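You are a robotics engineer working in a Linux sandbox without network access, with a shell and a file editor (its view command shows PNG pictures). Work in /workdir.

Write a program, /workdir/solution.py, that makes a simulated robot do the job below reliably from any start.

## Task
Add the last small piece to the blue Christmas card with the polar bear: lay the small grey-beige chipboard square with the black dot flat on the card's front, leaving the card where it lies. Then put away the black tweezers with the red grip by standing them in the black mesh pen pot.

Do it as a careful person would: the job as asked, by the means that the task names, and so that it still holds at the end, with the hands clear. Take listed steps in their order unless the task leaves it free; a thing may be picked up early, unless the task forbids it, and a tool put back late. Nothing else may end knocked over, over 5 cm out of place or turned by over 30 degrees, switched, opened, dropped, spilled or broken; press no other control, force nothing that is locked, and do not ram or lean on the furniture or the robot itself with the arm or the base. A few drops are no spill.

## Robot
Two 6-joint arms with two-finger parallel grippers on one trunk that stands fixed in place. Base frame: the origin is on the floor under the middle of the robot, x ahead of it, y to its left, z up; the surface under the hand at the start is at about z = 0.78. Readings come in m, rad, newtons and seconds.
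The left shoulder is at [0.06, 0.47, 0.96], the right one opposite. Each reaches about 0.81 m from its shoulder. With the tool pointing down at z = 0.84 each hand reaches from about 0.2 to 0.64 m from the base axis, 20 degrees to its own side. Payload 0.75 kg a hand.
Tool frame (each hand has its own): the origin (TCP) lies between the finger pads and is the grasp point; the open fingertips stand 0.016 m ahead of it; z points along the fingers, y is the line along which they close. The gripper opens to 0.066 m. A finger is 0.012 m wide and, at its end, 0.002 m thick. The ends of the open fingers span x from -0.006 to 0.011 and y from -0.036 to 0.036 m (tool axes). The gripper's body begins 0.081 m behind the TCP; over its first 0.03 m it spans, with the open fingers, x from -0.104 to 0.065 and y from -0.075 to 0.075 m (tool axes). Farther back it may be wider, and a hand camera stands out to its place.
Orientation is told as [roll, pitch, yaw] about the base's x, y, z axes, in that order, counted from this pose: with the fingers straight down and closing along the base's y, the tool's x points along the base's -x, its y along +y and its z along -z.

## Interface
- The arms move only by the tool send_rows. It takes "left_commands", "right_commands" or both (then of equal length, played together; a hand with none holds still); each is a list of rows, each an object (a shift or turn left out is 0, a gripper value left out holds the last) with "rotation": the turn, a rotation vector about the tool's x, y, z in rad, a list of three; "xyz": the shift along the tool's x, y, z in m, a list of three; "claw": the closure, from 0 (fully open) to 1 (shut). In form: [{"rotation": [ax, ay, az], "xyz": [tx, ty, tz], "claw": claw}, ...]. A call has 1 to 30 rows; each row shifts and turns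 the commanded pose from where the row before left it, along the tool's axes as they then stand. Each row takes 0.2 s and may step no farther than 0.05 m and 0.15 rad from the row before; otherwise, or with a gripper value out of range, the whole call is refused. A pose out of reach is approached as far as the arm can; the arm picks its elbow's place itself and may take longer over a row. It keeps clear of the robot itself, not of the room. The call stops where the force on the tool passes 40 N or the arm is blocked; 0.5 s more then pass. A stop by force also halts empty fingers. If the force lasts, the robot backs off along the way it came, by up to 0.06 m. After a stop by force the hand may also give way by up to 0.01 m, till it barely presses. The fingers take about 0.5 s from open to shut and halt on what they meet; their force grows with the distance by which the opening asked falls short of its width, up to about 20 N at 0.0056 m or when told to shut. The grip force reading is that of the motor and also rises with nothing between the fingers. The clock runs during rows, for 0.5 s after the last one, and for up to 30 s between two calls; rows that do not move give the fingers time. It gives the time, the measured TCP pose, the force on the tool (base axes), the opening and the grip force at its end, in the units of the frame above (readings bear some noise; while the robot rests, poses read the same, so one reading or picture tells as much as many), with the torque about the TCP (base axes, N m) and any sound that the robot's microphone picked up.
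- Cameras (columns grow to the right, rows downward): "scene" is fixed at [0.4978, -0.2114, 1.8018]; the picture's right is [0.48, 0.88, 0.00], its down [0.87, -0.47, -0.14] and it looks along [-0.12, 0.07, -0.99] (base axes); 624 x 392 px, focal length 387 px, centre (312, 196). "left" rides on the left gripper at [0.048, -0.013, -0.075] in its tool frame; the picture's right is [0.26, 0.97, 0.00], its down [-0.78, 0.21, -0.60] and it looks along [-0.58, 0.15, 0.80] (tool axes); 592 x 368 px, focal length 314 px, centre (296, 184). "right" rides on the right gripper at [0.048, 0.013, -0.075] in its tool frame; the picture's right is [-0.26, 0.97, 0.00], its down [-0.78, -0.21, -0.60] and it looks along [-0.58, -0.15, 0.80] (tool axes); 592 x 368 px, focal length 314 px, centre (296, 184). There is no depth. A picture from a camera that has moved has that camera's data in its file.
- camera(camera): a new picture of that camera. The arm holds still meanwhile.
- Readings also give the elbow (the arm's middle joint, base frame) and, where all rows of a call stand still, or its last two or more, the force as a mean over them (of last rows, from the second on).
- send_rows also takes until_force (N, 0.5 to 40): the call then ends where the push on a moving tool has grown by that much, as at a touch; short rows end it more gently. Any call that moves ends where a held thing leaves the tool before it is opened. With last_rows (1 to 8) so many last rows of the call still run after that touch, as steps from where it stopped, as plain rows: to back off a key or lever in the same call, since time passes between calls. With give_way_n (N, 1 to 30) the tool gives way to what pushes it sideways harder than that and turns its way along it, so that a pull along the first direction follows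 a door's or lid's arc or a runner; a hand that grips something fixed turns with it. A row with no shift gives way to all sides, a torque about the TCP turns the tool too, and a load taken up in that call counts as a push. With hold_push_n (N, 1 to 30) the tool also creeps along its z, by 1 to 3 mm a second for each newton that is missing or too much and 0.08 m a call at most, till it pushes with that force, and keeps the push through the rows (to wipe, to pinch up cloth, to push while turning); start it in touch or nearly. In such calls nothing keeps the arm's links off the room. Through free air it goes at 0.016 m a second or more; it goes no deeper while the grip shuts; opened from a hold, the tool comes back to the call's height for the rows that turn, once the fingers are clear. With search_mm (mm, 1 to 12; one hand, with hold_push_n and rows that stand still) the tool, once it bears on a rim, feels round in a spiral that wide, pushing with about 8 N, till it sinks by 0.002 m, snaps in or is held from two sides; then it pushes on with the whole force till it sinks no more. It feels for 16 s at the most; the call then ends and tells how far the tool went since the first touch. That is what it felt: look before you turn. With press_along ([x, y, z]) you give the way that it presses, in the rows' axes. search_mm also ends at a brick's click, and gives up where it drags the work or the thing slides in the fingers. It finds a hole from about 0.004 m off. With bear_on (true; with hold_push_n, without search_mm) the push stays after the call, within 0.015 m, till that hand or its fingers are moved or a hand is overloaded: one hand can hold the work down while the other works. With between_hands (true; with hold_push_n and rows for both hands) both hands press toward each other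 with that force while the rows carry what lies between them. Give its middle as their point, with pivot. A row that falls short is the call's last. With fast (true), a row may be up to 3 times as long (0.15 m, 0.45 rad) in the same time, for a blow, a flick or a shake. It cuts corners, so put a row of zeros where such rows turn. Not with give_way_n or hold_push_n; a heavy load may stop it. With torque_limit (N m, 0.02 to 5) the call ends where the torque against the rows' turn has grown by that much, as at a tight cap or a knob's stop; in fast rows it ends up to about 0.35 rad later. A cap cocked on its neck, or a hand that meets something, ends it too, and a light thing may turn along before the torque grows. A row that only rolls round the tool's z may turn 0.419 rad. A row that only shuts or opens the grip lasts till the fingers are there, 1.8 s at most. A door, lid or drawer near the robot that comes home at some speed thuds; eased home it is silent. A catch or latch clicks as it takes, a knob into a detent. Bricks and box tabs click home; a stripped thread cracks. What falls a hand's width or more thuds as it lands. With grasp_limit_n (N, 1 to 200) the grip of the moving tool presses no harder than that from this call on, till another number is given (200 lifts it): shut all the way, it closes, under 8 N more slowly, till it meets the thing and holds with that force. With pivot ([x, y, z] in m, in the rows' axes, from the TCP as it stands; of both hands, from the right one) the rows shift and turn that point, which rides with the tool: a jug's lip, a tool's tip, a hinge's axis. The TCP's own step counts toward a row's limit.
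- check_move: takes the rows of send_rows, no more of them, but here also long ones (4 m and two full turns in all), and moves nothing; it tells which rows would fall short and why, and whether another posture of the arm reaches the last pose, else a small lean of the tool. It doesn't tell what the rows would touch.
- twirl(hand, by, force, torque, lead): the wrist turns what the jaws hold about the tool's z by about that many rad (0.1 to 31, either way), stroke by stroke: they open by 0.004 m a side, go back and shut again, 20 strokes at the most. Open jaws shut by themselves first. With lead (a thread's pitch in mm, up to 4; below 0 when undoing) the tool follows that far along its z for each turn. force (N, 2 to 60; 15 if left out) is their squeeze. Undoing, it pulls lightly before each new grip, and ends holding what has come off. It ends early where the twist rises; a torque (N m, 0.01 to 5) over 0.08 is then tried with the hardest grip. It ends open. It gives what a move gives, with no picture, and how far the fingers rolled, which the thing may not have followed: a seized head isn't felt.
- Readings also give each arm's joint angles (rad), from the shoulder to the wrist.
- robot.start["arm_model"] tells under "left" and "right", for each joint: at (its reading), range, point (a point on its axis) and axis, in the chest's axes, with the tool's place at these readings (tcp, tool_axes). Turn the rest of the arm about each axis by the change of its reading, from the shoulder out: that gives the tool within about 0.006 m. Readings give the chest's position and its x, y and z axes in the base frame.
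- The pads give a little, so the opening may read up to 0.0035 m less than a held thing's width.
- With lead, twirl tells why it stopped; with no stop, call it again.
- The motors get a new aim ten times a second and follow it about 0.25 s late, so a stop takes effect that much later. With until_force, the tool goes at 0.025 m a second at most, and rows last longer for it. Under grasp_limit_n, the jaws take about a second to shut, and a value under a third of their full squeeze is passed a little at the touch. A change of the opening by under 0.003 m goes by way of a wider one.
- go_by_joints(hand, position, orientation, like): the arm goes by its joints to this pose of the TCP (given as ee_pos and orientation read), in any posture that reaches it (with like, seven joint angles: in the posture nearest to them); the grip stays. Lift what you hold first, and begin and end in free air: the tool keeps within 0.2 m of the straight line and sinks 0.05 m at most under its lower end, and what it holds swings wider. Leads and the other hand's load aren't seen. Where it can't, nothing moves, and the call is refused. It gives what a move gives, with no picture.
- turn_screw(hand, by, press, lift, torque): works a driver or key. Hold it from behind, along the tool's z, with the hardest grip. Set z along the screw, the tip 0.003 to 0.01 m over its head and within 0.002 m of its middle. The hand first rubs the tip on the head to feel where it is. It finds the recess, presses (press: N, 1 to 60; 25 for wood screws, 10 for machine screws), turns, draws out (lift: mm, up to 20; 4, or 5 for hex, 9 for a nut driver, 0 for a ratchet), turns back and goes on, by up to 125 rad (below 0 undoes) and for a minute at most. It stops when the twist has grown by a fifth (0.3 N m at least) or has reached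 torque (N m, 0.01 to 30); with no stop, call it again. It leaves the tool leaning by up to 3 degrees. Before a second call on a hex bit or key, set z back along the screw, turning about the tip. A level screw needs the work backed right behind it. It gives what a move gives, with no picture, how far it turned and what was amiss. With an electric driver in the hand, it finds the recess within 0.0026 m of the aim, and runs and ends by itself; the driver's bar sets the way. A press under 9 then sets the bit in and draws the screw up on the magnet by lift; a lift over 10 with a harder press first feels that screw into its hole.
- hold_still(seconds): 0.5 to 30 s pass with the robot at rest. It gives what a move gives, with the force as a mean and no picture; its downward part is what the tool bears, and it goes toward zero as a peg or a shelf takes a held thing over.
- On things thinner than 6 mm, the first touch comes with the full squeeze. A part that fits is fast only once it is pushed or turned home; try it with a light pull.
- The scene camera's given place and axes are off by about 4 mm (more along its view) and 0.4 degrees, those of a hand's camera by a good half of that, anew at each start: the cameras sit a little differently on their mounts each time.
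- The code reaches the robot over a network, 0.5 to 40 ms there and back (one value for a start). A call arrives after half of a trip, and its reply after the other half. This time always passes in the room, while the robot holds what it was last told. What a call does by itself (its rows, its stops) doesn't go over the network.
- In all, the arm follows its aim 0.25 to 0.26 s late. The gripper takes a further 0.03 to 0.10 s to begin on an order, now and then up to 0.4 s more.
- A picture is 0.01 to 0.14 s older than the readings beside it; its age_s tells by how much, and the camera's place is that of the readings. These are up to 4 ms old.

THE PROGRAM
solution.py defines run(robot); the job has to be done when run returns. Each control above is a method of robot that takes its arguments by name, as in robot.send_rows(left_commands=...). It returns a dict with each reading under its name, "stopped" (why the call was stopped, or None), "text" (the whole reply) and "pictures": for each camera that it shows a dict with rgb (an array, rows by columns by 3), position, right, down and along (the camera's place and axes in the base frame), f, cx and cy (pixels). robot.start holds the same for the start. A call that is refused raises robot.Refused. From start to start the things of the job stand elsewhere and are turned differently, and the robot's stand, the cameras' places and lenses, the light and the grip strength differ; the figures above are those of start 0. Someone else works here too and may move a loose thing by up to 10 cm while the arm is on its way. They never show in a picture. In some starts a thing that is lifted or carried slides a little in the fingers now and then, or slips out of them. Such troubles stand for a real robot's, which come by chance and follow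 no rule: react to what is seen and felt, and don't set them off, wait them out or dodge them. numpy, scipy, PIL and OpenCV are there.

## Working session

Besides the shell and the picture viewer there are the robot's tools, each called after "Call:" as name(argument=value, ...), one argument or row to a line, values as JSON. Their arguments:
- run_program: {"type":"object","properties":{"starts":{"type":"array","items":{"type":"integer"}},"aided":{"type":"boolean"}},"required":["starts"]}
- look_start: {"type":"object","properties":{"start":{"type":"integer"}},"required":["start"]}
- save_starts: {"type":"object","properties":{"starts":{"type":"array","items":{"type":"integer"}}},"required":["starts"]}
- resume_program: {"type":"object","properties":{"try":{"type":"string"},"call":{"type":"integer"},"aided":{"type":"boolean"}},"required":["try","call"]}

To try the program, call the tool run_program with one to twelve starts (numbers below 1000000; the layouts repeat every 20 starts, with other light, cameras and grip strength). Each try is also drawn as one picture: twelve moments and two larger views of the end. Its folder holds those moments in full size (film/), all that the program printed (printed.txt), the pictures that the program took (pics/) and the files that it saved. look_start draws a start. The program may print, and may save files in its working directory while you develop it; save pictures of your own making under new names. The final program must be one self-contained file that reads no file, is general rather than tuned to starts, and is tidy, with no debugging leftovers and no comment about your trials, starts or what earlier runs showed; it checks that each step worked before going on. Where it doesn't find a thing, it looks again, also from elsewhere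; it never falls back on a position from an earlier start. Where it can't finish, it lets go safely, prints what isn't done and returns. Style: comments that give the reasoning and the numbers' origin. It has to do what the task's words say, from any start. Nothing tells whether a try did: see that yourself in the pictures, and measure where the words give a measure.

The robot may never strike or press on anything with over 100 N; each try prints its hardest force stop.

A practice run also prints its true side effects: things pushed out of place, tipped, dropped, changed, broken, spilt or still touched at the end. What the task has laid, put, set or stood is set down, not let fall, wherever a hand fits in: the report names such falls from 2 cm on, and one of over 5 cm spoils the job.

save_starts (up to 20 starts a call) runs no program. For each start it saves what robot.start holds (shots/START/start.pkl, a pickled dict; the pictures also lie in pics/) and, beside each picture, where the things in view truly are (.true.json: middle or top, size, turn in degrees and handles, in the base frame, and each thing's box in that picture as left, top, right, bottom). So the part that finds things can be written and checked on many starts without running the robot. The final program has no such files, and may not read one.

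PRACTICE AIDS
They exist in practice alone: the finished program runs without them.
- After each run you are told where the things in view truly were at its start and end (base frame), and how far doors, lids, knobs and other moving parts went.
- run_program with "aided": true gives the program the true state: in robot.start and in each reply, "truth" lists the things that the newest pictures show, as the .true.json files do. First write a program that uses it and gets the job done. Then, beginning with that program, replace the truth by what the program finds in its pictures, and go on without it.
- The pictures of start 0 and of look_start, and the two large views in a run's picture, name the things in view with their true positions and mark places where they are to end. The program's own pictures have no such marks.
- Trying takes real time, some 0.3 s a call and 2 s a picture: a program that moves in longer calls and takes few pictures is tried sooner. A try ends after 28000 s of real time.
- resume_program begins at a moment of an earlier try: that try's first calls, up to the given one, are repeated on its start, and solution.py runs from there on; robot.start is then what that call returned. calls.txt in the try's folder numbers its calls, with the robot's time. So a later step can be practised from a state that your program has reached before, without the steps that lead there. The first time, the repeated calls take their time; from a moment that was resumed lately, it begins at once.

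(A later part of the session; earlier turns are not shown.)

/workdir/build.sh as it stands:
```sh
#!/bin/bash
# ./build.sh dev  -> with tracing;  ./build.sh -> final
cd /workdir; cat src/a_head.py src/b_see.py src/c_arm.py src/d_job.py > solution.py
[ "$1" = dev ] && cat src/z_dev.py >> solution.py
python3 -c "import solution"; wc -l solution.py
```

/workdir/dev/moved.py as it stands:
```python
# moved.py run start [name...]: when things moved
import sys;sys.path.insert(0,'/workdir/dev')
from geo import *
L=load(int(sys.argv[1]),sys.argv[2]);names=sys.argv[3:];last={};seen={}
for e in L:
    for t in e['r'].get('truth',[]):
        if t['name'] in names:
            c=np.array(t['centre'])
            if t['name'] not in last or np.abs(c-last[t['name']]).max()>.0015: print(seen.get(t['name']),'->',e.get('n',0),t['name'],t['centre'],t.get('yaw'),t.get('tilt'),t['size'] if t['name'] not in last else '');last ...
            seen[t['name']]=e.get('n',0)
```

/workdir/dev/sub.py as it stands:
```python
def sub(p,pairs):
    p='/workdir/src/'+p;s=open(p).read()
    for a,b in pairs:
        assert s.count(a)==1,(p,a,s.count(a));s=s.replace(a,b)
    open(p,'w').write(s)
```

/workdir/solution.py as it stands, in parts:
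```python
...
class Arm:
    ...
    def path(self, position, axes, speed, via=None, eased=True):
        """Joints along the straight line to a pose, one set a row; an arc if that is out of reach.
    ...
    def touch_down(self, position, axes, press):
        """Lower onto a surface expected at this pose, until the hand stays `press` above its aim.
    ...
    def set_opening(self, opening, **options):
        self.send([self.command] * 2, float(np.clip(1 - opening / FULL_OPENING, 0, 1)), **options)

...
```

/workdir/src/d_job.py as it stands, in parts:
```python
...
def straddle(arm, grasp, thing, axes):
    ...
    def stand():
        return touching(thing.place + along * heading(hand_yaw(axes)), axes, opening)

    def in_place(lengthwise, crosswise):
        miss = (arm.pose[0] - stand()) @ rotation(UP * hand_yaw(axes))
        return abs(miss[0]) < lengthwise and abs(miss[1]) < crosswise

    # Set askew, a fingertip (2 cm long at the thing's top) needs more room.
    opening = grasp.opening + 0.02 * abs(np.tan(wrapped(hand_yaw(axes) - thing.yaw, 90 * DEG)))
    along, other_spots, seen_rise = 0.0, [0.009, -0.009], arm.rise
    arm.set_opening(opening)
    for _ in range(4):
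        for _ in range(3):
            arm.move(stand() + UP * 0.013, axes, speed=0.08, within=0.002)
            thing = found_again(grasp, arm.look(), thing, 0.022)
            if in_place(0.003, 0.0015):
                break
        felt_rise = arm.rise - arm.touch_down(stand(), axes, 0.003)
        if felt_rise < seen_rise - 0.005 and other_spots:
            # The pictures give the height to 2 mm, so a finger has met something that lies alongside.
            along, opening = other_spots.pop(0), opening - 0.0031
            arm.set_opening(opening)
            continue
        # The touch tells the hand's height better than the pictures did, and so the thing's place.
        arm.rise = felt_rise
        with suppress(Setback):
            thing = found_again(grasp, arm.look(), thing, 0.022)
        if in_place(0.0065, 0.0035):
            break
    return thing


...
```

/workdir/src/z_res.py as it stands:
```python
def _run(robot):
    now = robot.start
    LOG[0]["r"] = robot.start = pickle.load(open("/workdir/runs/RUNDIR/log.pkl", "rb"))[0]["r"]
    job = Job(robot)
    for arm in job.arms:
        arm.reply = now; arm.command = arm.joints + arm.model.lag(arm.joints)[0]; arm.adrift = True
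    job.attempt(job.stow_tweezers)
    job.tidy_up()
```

```bash
cd /workdir; sed -n 45,90p runs/019_start101/trace.txt | cut -c1-200; head -1 runs/019_start101/trace.txt; cat dev/pics.py | head -30; python3 dev/pics.py 3 0.9 - 019:101:44,47,50,55,61,64
```

```text
    find_card [400.  -4. 780.] y36.0
    find_tweezers [ 690.2 -202.5  786. ] y76.0
#34(1) t62.1 r move to [ 0.6074 -0.3541  0.93  ] err [-0.9 -0.9 -3.1] deg [-0.1  0.3  0.3] F [-18.1, -1.5, 0.3] w66.0/0.1  
#35(1) t63.6 r move to [ 0.6335 -0.3104  0.8764] err [-1.  -1.1 -1.3] deg [-0.3  0.1  0. ] F [-18.4, -2.4, 3.3] w66.0/0.1  
#36(1) t63.6 r look  w66.0/0.1  
    find_tweezers [ 680.  -214.8  786. ] y80.0
#37(1) t65.0 r move to [ 0.6452 -0.2799  0.8458] err [ 0.1  1.  -0.4] deg [0.3 0.2 0.1] F [-19.2, -3.3, 4.1] w66.0/0.1  
#38(1) t65.0 r look  w66.0/0.1  
    find_tweezers [ 679.1 -211.   786. ] y80.0
#38(0) t65.0 r level twist [3.9 3.9 0.5] rise 5.0 w66.0/0.1  
    find_tweezers [ 684.  -188.4  786. ] y78.0
#39(1) t67.0 r set_opening  w28.1/0.0  
#40(1) t71.5 r move to [ 0.6802 -0.1918  0.8194] err [0.8 1.4 0.9] deg [ 0.2 -0.4  0.1] F [-10.7, -3.5, 5.6] w28.1/0.1  
#41(1) t71.5 r look  w28.1/0.1  
    find_tweezers [ 691.3 -182.4  786. ] y78.0
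#43(2) t76.6 r move to [ 0.6875 -0.1859  0.8194] err [ 0.4  1.3 -1.1] deg [ 0.2 -0.2 -0. ] F [21.0, 6.7, -2.3] w28.1/0.2  
#44(1) t76.6 r look  w28.1/0.2  
    find_tweezers [ 691.8 -182.3  786. ] y78.0
#46(2) t81.0 r touch_down to [ 0.6879 -0.1858  0.8074] err [2.8 0.4 6.1] deg [ 0.4 -0.2 -0.2] F [-3.3, -0.4, 3.1] w28.1/0.1  
#47(1) t81.0 r look  w28.1/0.1  
    find_tweezers [ 684.8 -193.9  786. ] y76.0
#49(2) t85.8 r move to [ 0.681  -0.1973  0.8194] err [-1.   0.4  1. ] deg [ 0.   0.2 -0.2] F [3.8, 0.8, -7.4] w28.1/0.0  
#50(1) t85.8 r look  w28.1/0.0  
    find_tweezers [ 684.7 -194.   786. ] y78.0
#54(4) t93.6 r touch_down to [ 0.6808 -0.1975  0.8074] err [ 1.5  1.  -2.9] deg [ 0.7 -0.6  0.2] F [5.6, 1.4, 1.7] w28.1/0.1  
#55(1) t93.6 r look  w28.1/0.1  
    find_tweezers [ 689.5 -185.4  786. ] y76.0
#56(1) t97.1 r move to [ 0.6856 -0.1889  0.8194] err [-0.2 -0.1  1.2] deg [-0.1 -0.1  0.1] F [-14.9, -4.7, 4.4] w28.1/0.0  
#57(1) t97.1 r look  w28.1/0.0  
    find_tweezers [ 688.2 -189.1  786. ] y76.0
#60(3) t101.9 r move to [ 0.6843 -0.1925  0.8194] err [1.  0.2 1.7] deg [-0.1 -0.1 -0. ] F [8.2, 2.9, 3.3] w28.1/0.0  
#61(1) t101.9 r look  w28.1/0.0  
    find_tweezers [ 687.9 -189.1  786. ] y76.0
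#63(2) t105.1 r touch_down to [ 0.684  -0.1926  0.8074] err [1.1 0.2 0.7] deg [-0.  -0.2 -0. ] F [-17.3, -3.9, 1.6] w27.8/0.1  
#64(1) t105.1 r look  w27.8/0.1  
    find_tweezers [ 688.3 -187.8  786. ] y76.0
#65(1) t106.9 r set_opening  w15.1/6.4  
#66(1) t107.8 r set_opening  w15.1/6.4  
#66(2) t107.8 r grip  w15.1/6.4  
#67(1) t108.7 r set_opening  w14.9/15.5  
#67(1) t108.7 r grip  w14.9/15.5  
#68(1) t110.3 r move to [ 0.6859 -0.1929  0.8244] err [-0.3 -0.5  0.8] deg [-0.2  0.1 -0. ] F [-5.7, -1.3, -7.8] w14.9/15.8  
#69(1) t114.4 r move to [ 0.6508 -0.3222  0.8721] err [1.5 2.9 2.6] deg [ 0.7 -0.5  0.3] F [31.1, 10.6, -1.5] w14.9/15.8  
#70(1) t120.4 r move to [ 0.4015 -0.3098  0.9803] err [-0.4 -2.8 -0.2] deg [0.  0.1 0.2] F [19.5, 5.1, 1.9] w14.9/15.3  
#71(1) t120.4 r look  w14.9/15.3  
    find_rim [ 363. -303.  766.] y0.0

# pics.py cols scale crop(x0,y0,x1,y1 or -) run:start:n,n,n ...
import sys;sys.path.insert(0,'/workdir/dev')
from geo import *
cols,scale=int(sys.argv[1]),float(sys.argv[2]);crop=None if sys.argv[3]=='-' else [int(x) for x in sys.argv[3].split(',')]
ims=[];lab=[]
for a in sys.argv[4:]:
    run,start,ns=a.split(':');L=load(int(run),start)
    for n in ns.split(','):
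        e=[e for e in L if e['tag']=='pic' and e['n']>=int(n)][0]
        im=np.ascontiguousarray(e['r']['pictures'][e['cam']]['rgb'][...,::-1])
        if crop: im=im[crop[1]:crop[3],crop[0]:crop[2]]
        im=(255*(im/255.)**0.7).astype('uint8')
        ims.append(im);lab.append(f"s{start} #{e['n']}")
mont(ims,cols,'/tmp/a.png',scale,lab)
```

View /tmp/a.png

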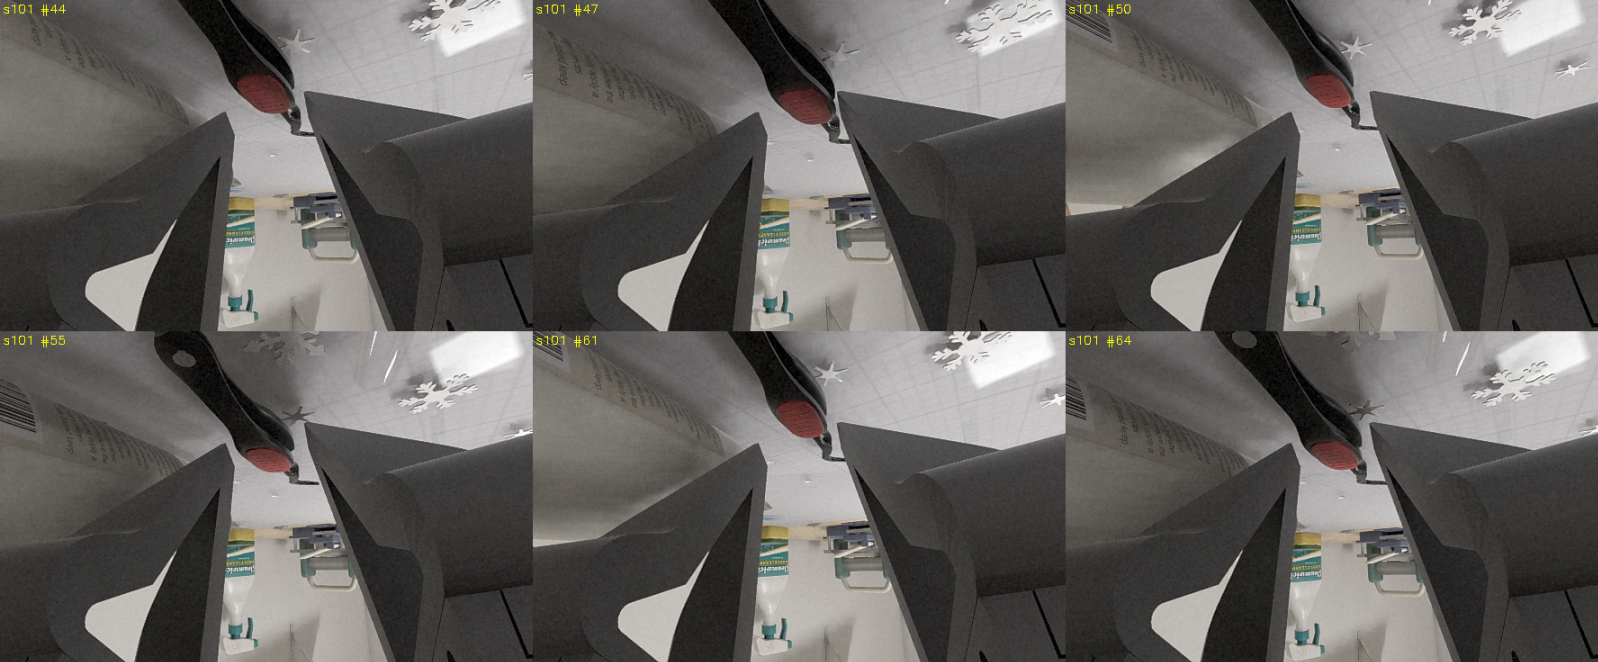

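```bash
cd /workdir; python3 - <<'E'
import sys; sys.path.insert(0,'/workdir/dev')
from sub import sub
sub('d_job.py',[("""    along, other_spots, seen_rise = 0.0, [0.009, -0.009], arm.rise
""","""    along, other_spots = 0.0, [0.009, 0.014]
"""),
("""        felt_rise = arm.rise - arm.touch_down(stand(), axes, 0.003)
        if felt_rise < seen_rise - 0.005 and other_spots:
            # The pictures give the height to 2 mm, so a finger has met something that lies alongside.
            along, opening = other_spots.pop(0), opening - 0.0031
            arm.set_opening(opening)
            continue
        # The touch tells the hand's height better than the pictures did, and so the thing's place.
        arm.rise = felt_rise
""","""        early = arm.touch_down(stand(), axes, 0.003)
        if early > 0.004 and other_spots:
            # The pictures give the height to 3 mm, so a finger has met something that lies alongside.
            along, opening = other_spots.pop(0), opening - 0.0031
            arm.set_opening(opening)
            continue
        # The touch tells the hand's height better than the pictures did, and so the thing's place.
        arm.rise -= early
""")])
E
./build.sh dev; sed s/RUNDIR/019_start105/ src/z_res.py >> solution.py
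```

```text
1389 solution.py
```

Call:
resume_program(
  try="019_start105",
  call=62,
  aided=true,
)

```text
start 105: the program ran to its end; ended at 219 s after 55 calls; force stops 0; side effects: none; picture: runs/028_start105/film.png
truly, at the start (base frame, m): chipboard square middle [0.388, 0.221, 0.781], turned 165.0 degrees; tweezers middle [0.688, -0.189, 0.791], turned -99.0 degrees; pen pot middle [0.441, -0.239, 0.829], turned -70.0 degrees; ribbon bow middle [0.372, -0.069, 0.786], turned to -0.0 degrees (shut -4.0, open 60.0); ribbon bow middle [0.347, -0.086, 0.783], turned to -4.5 degrees (shut -9.0, open 60.0); card front middle [0.402, -0.063, 0.782], turned to -0.0 degrees (shut 0.0, open 172.0); wax pick middle [0.587, 0.013, 0.79], turned 99.0 degrees
truly, at the end (base frame, m): chipboard square middle [0.411, -0.054, 0.785], turned 104.0 degrees; tweezers middle [0.424, -0.219, 0.843], turned 134.0 degrees; pen pot middle [0.44, -0.238, 0.829], turned -70.0 degrees; filming light switch middle [0.45, 0.531, 1.257], slid to -0.0 (shut 0.0, open 0.01); card offcut middle [0.525, 0.594, 0.784], turned -95.0 degrees; card offcut middle [0.525, 0.618, 0.784], turned -91.0 degrees; scrap tray middle [0.525, 0.63, 0.792], turned -90.0 degrees; card offcut middle [0.525, 0.642, 0.784], turned -87.0 degrees; card offcut middle [0.525, 0.666, 0.784], turned -83.0 degrees
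truly, parts that move: ribbon bow turns from -4 (shut) to 60 (open) degrees: -0 at the start, -4 to -0 on the way, -4 at the end; ribbon bow turns from -9 (shut) to 60 (open) degrees: -4.5 at the start, -4.5 to -4.5 on the way, -4.5 at the end; card front turns from 0 (shut) to 172 (open) degrees: -0 at the start, -0 to -0 on the way, -0 at the end; filming light switch slides from 0 (shut) to 10 (open) mm: -0 at the start, -0 to -0 on the way, -0 at the end; tweezer grip turns from 0 (shut) to 4 (open) degrees: -0 at the start, -0 to -0 on the way, -0 at the end; sequin box lid turns from 0 (shut) to 150 (open) degrees: -0 at the start, -0 to -0 on the way, -0 at the end; ribbon bow turns from -4 (shut) to 60 (open) degrees: -4 at the start, -4 to -4 on the way, -4 at the end
```

```bash
cd /workdir; grep -v " look  w[0-9./]*  $" runs/028_start105/trace.txt | sed -n 12,60p | cut -c1-200; python3 dev/moved.py 28 105 "pick cap"
```

```text
#6(0) t133.2 r level twist [-2.2 -0.6 -1.2] rise -1.0 w66.0/0.0  
    find_tweezers [ 658.3 -218.5  786. ] y84.0
#7(1) t138.2 r set_opening  w27.3/0.1  
#8(1) t141.3 r move to [ 0.6551 -0.2226  0.8203] err [-0.8  1.5  0.3] deg [ 0.1 -0.2  0.2] F [-10.0, -3.4, 4.2] w27.0/0.1  
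    find_tweezers [ 659.5 -216.9  786. ] y86.0
#13(4) t147.6 r move to [ 0.6563 -0.221   0.8203] err [ 2.8 -0.1  5.7] deg [-0.1 -0.7  0. ] F [-4.5, -0.3, -7.4] w27.0/0.1  
    find_tweezers [ 658.7 -219.1  786. ] y88.0
#18(4) t155.6 r move to [ 0.6555 -0.2232  0.8203] err [-0.8  0.3 -0. ] deg [0.  0.1 0.1] F [7.7, 2.3, -7.7] w27.0/0.1  tweezers[0.655, -0.214, 0.795] y-101.0 t179
    find_tweezers [ 659.7 -217.8  786. ] y84.0
#21(2) t160.5 r touch_down to [ 0.6565 -0.2219  0.8073] err [2.6 3.7 7.1] deg [ 0.8 -0.9 -0.3] F [9.8, 0.9, 1.8] w27.0/0.1  
#22(1) t161.9 r set_opening  w24.0/0.0  
#23(1) t163.4 r move to [ 0.6581 -0.2131  0.8201] err [-0.2  0.2  0.1] deg [ 0.2  0.2 -0.1] F [-2.4, -1.1, -2.1] w24.0/0.0  
    find_tweezers [ 660.7 -218.6  786. ] y86.0
#26(2) t168.2 r touch_down to [ 0.6591 -0.2139  0.8071] err [0.8 1.  3.3] deg [ 0.4 -0.4  0.2] F [3.7, 1.2, 1.0] w24.0/0.2  
    find_tweezers [ 658.2 -224.2  786. ] y84.0
#29(2) t172.3 r move to [ 0.6566 -0.2194  0.8201] err [-0.4  0.6  0.8] deg [-0.1 -0.2 -0.2] F [3.0, -1.3, 4.0] w24.0/0.1  
    find_tweezers [ 658.5 -223.9  786. ] y86.0
#32(2) t177.1 r touch_down to [ 0.6569 -0.2192  0.8071] err [-0.6  2.1  1.3] deg [ 0.4 -0.2  0.2] F [4.5, 1.4, 2.0] w24.0/0.2  tweezers[0.657, -0.214, 0.795] y-102.0 t179
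    find_tweezers [ 657.4 -226.9  786. ] y82.0
#38(1) t182.3 r set_opening  w14.1/4.3  tweezers[0.653, -0.214, 0.795] y-99.0 t178
#39(1) t183.3 r set_opening  w14.1/4.3  
#39(2) t183.3 r grip  w14.1/4.3  
#40(1) t184.2 r set_opening  w13.8/5.9  tweezers[0.653, -0.214, 0.795] y-99.0 t179
#40(1) t184.2 r grip  w13.8/5.9  
#41(1) t185.7 r move to [ 0.6561 -0.2152  0.8252] err [ 0.  -0.4 -2.4] deg [-0.2  0.  -0.1] F [14.2, 3.7, -9.3] w13.8/6.4  tweezers[0.653, -0.214, 0.811] y-99.0 t178
#42(1) t189.7 r move to [ 0.6396 -0.3451  0.8548] err [-1.6  0.4 -2.2] deg [ 0.2  0.5 -0.5] F [3.3, 0.8, -7.4] w13.8/5.5  tweezers[0.638, -0.352, 0.849] y-103.0 t139
#44(2) t199.5 r move to [ 0.4763 -0.273   0.9791] err [ 1.2 -2.   1.7] deg [-0.1 -0.1 -0.3] F [24.8, 5.8, 2.5] w13.8/5.6  tweezers[0.467, -0.262, 0.972] y134.0 t114
    find_rim [ 439. -240.  784.] y0.0
#46(1) t203.7 r move to [ 0.4397 -0.2392  0.9021] err [ 0.2  1.  -0.7] deg [-0.2 -0.   0.2] F [2.6, -0.4, 5.3] w13.8/5.8  tweezers[0.429, -0.226, 0.893] y135.0 t114
    find_rim [ 440. -240.  784.] y0.0
#48(1) t206.1 r move to [ 0.4351 -0.2335  0.8701] err [-0.1 -0.2 -0. ] deg [0.  0.  0.3] F [3.5, 0.2, 5.3] w13.5/5.8  tweezers[0.423, -0.221, 0.862] y143.0 t105 pen pot[0.44, -0.238, 0.829] y-70.0 t0
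#49(1) t207.6 r set_opening  w20.4/0.1  tweezers[0.424, -0.219, 0.843] y134.0 t100
#50(1) t210.8 r move to [ 0.4351 -0.2335  0.9831] err [-0.8 -0.5 -0.5] deg [0.  0.2 0.1] F [0.7, 0.7, -8.1] w20.4/0.0  
#51(1) t212.1 r set_opening  w66.0/0.1  
#52(1) t213.4 r move to [ 0.4703 -0.269   0.9831] err [-0.2 -0.  -0.7] deg [-0.1 -0.  -0.4] F [-18.8, -5.3, -4.5] w66.0/0.0  
    find_rim [ 438. -238.  786.] y0.0
    shows_in_pot True
#54(1) t218.5 r move to [ 0.25   -0.5199  1.1001] err [-1.2 -1.9  0. ] deg [ 0.2  0.2 -0.3] F [8.1, -4.2, 4.5] w66.0/0.0  
# end 
None -> 4 pick cap [0.638, -0.228, 0.791] 51.0 90 [0.01, 0.01, 0.038]
19 -> 20 pick cap [0.638, -0.233, 0.791] -41.0 89 
30 -> 31 pick cap [0.64, -0.233, 0.792] -85.0 85 
37 -> 38 pick cap [0.638, -0.234, 0.791] 44.0 90 
```

View /workdir/runs/028_start105/film.png

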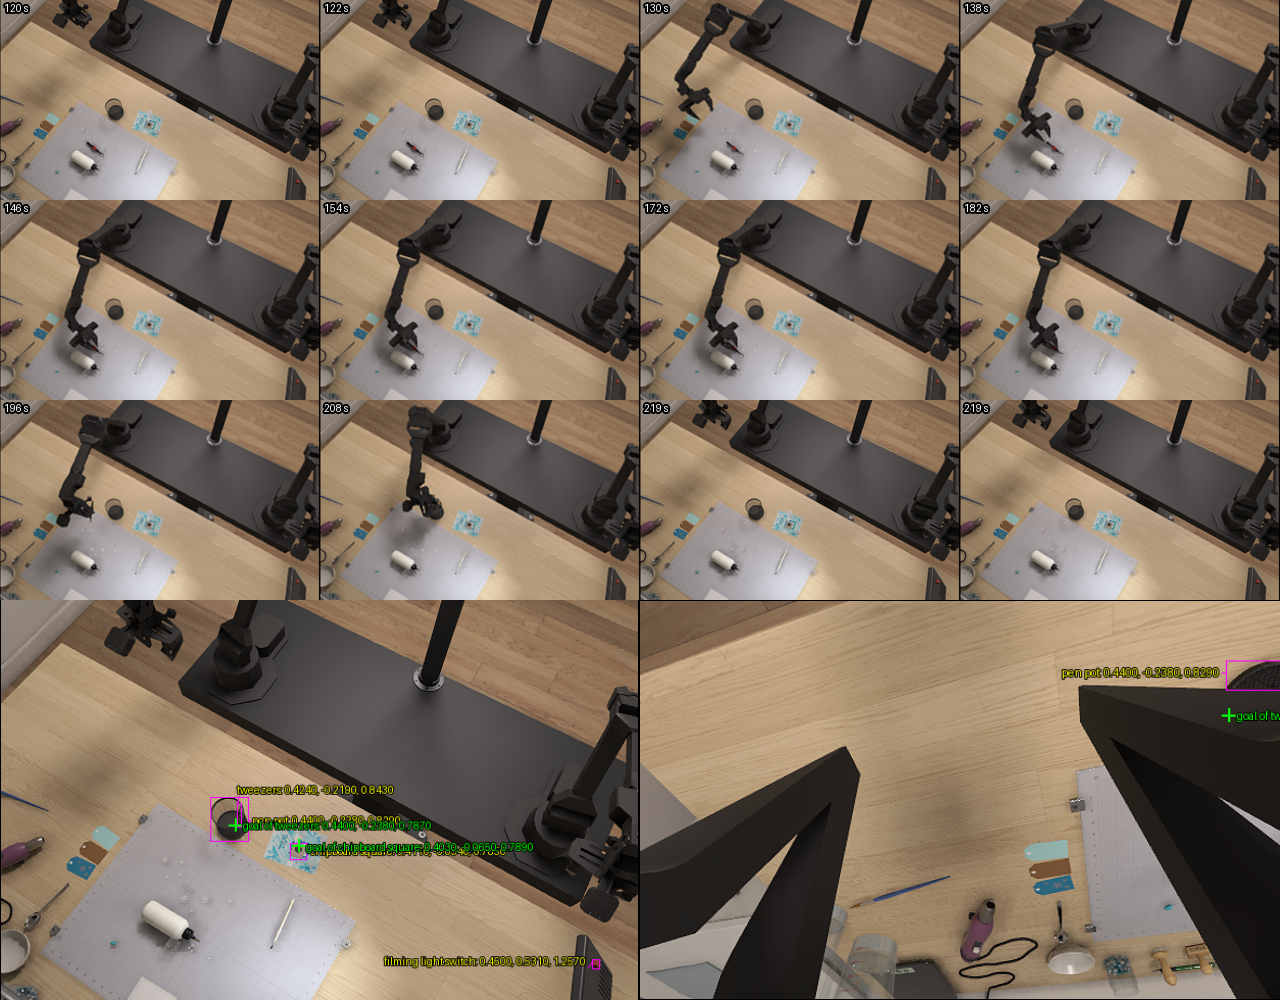

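```bash
cd /workdir; cp -r src src_bak6; ./build.sh dev
```

```text
1389 solution.py
```

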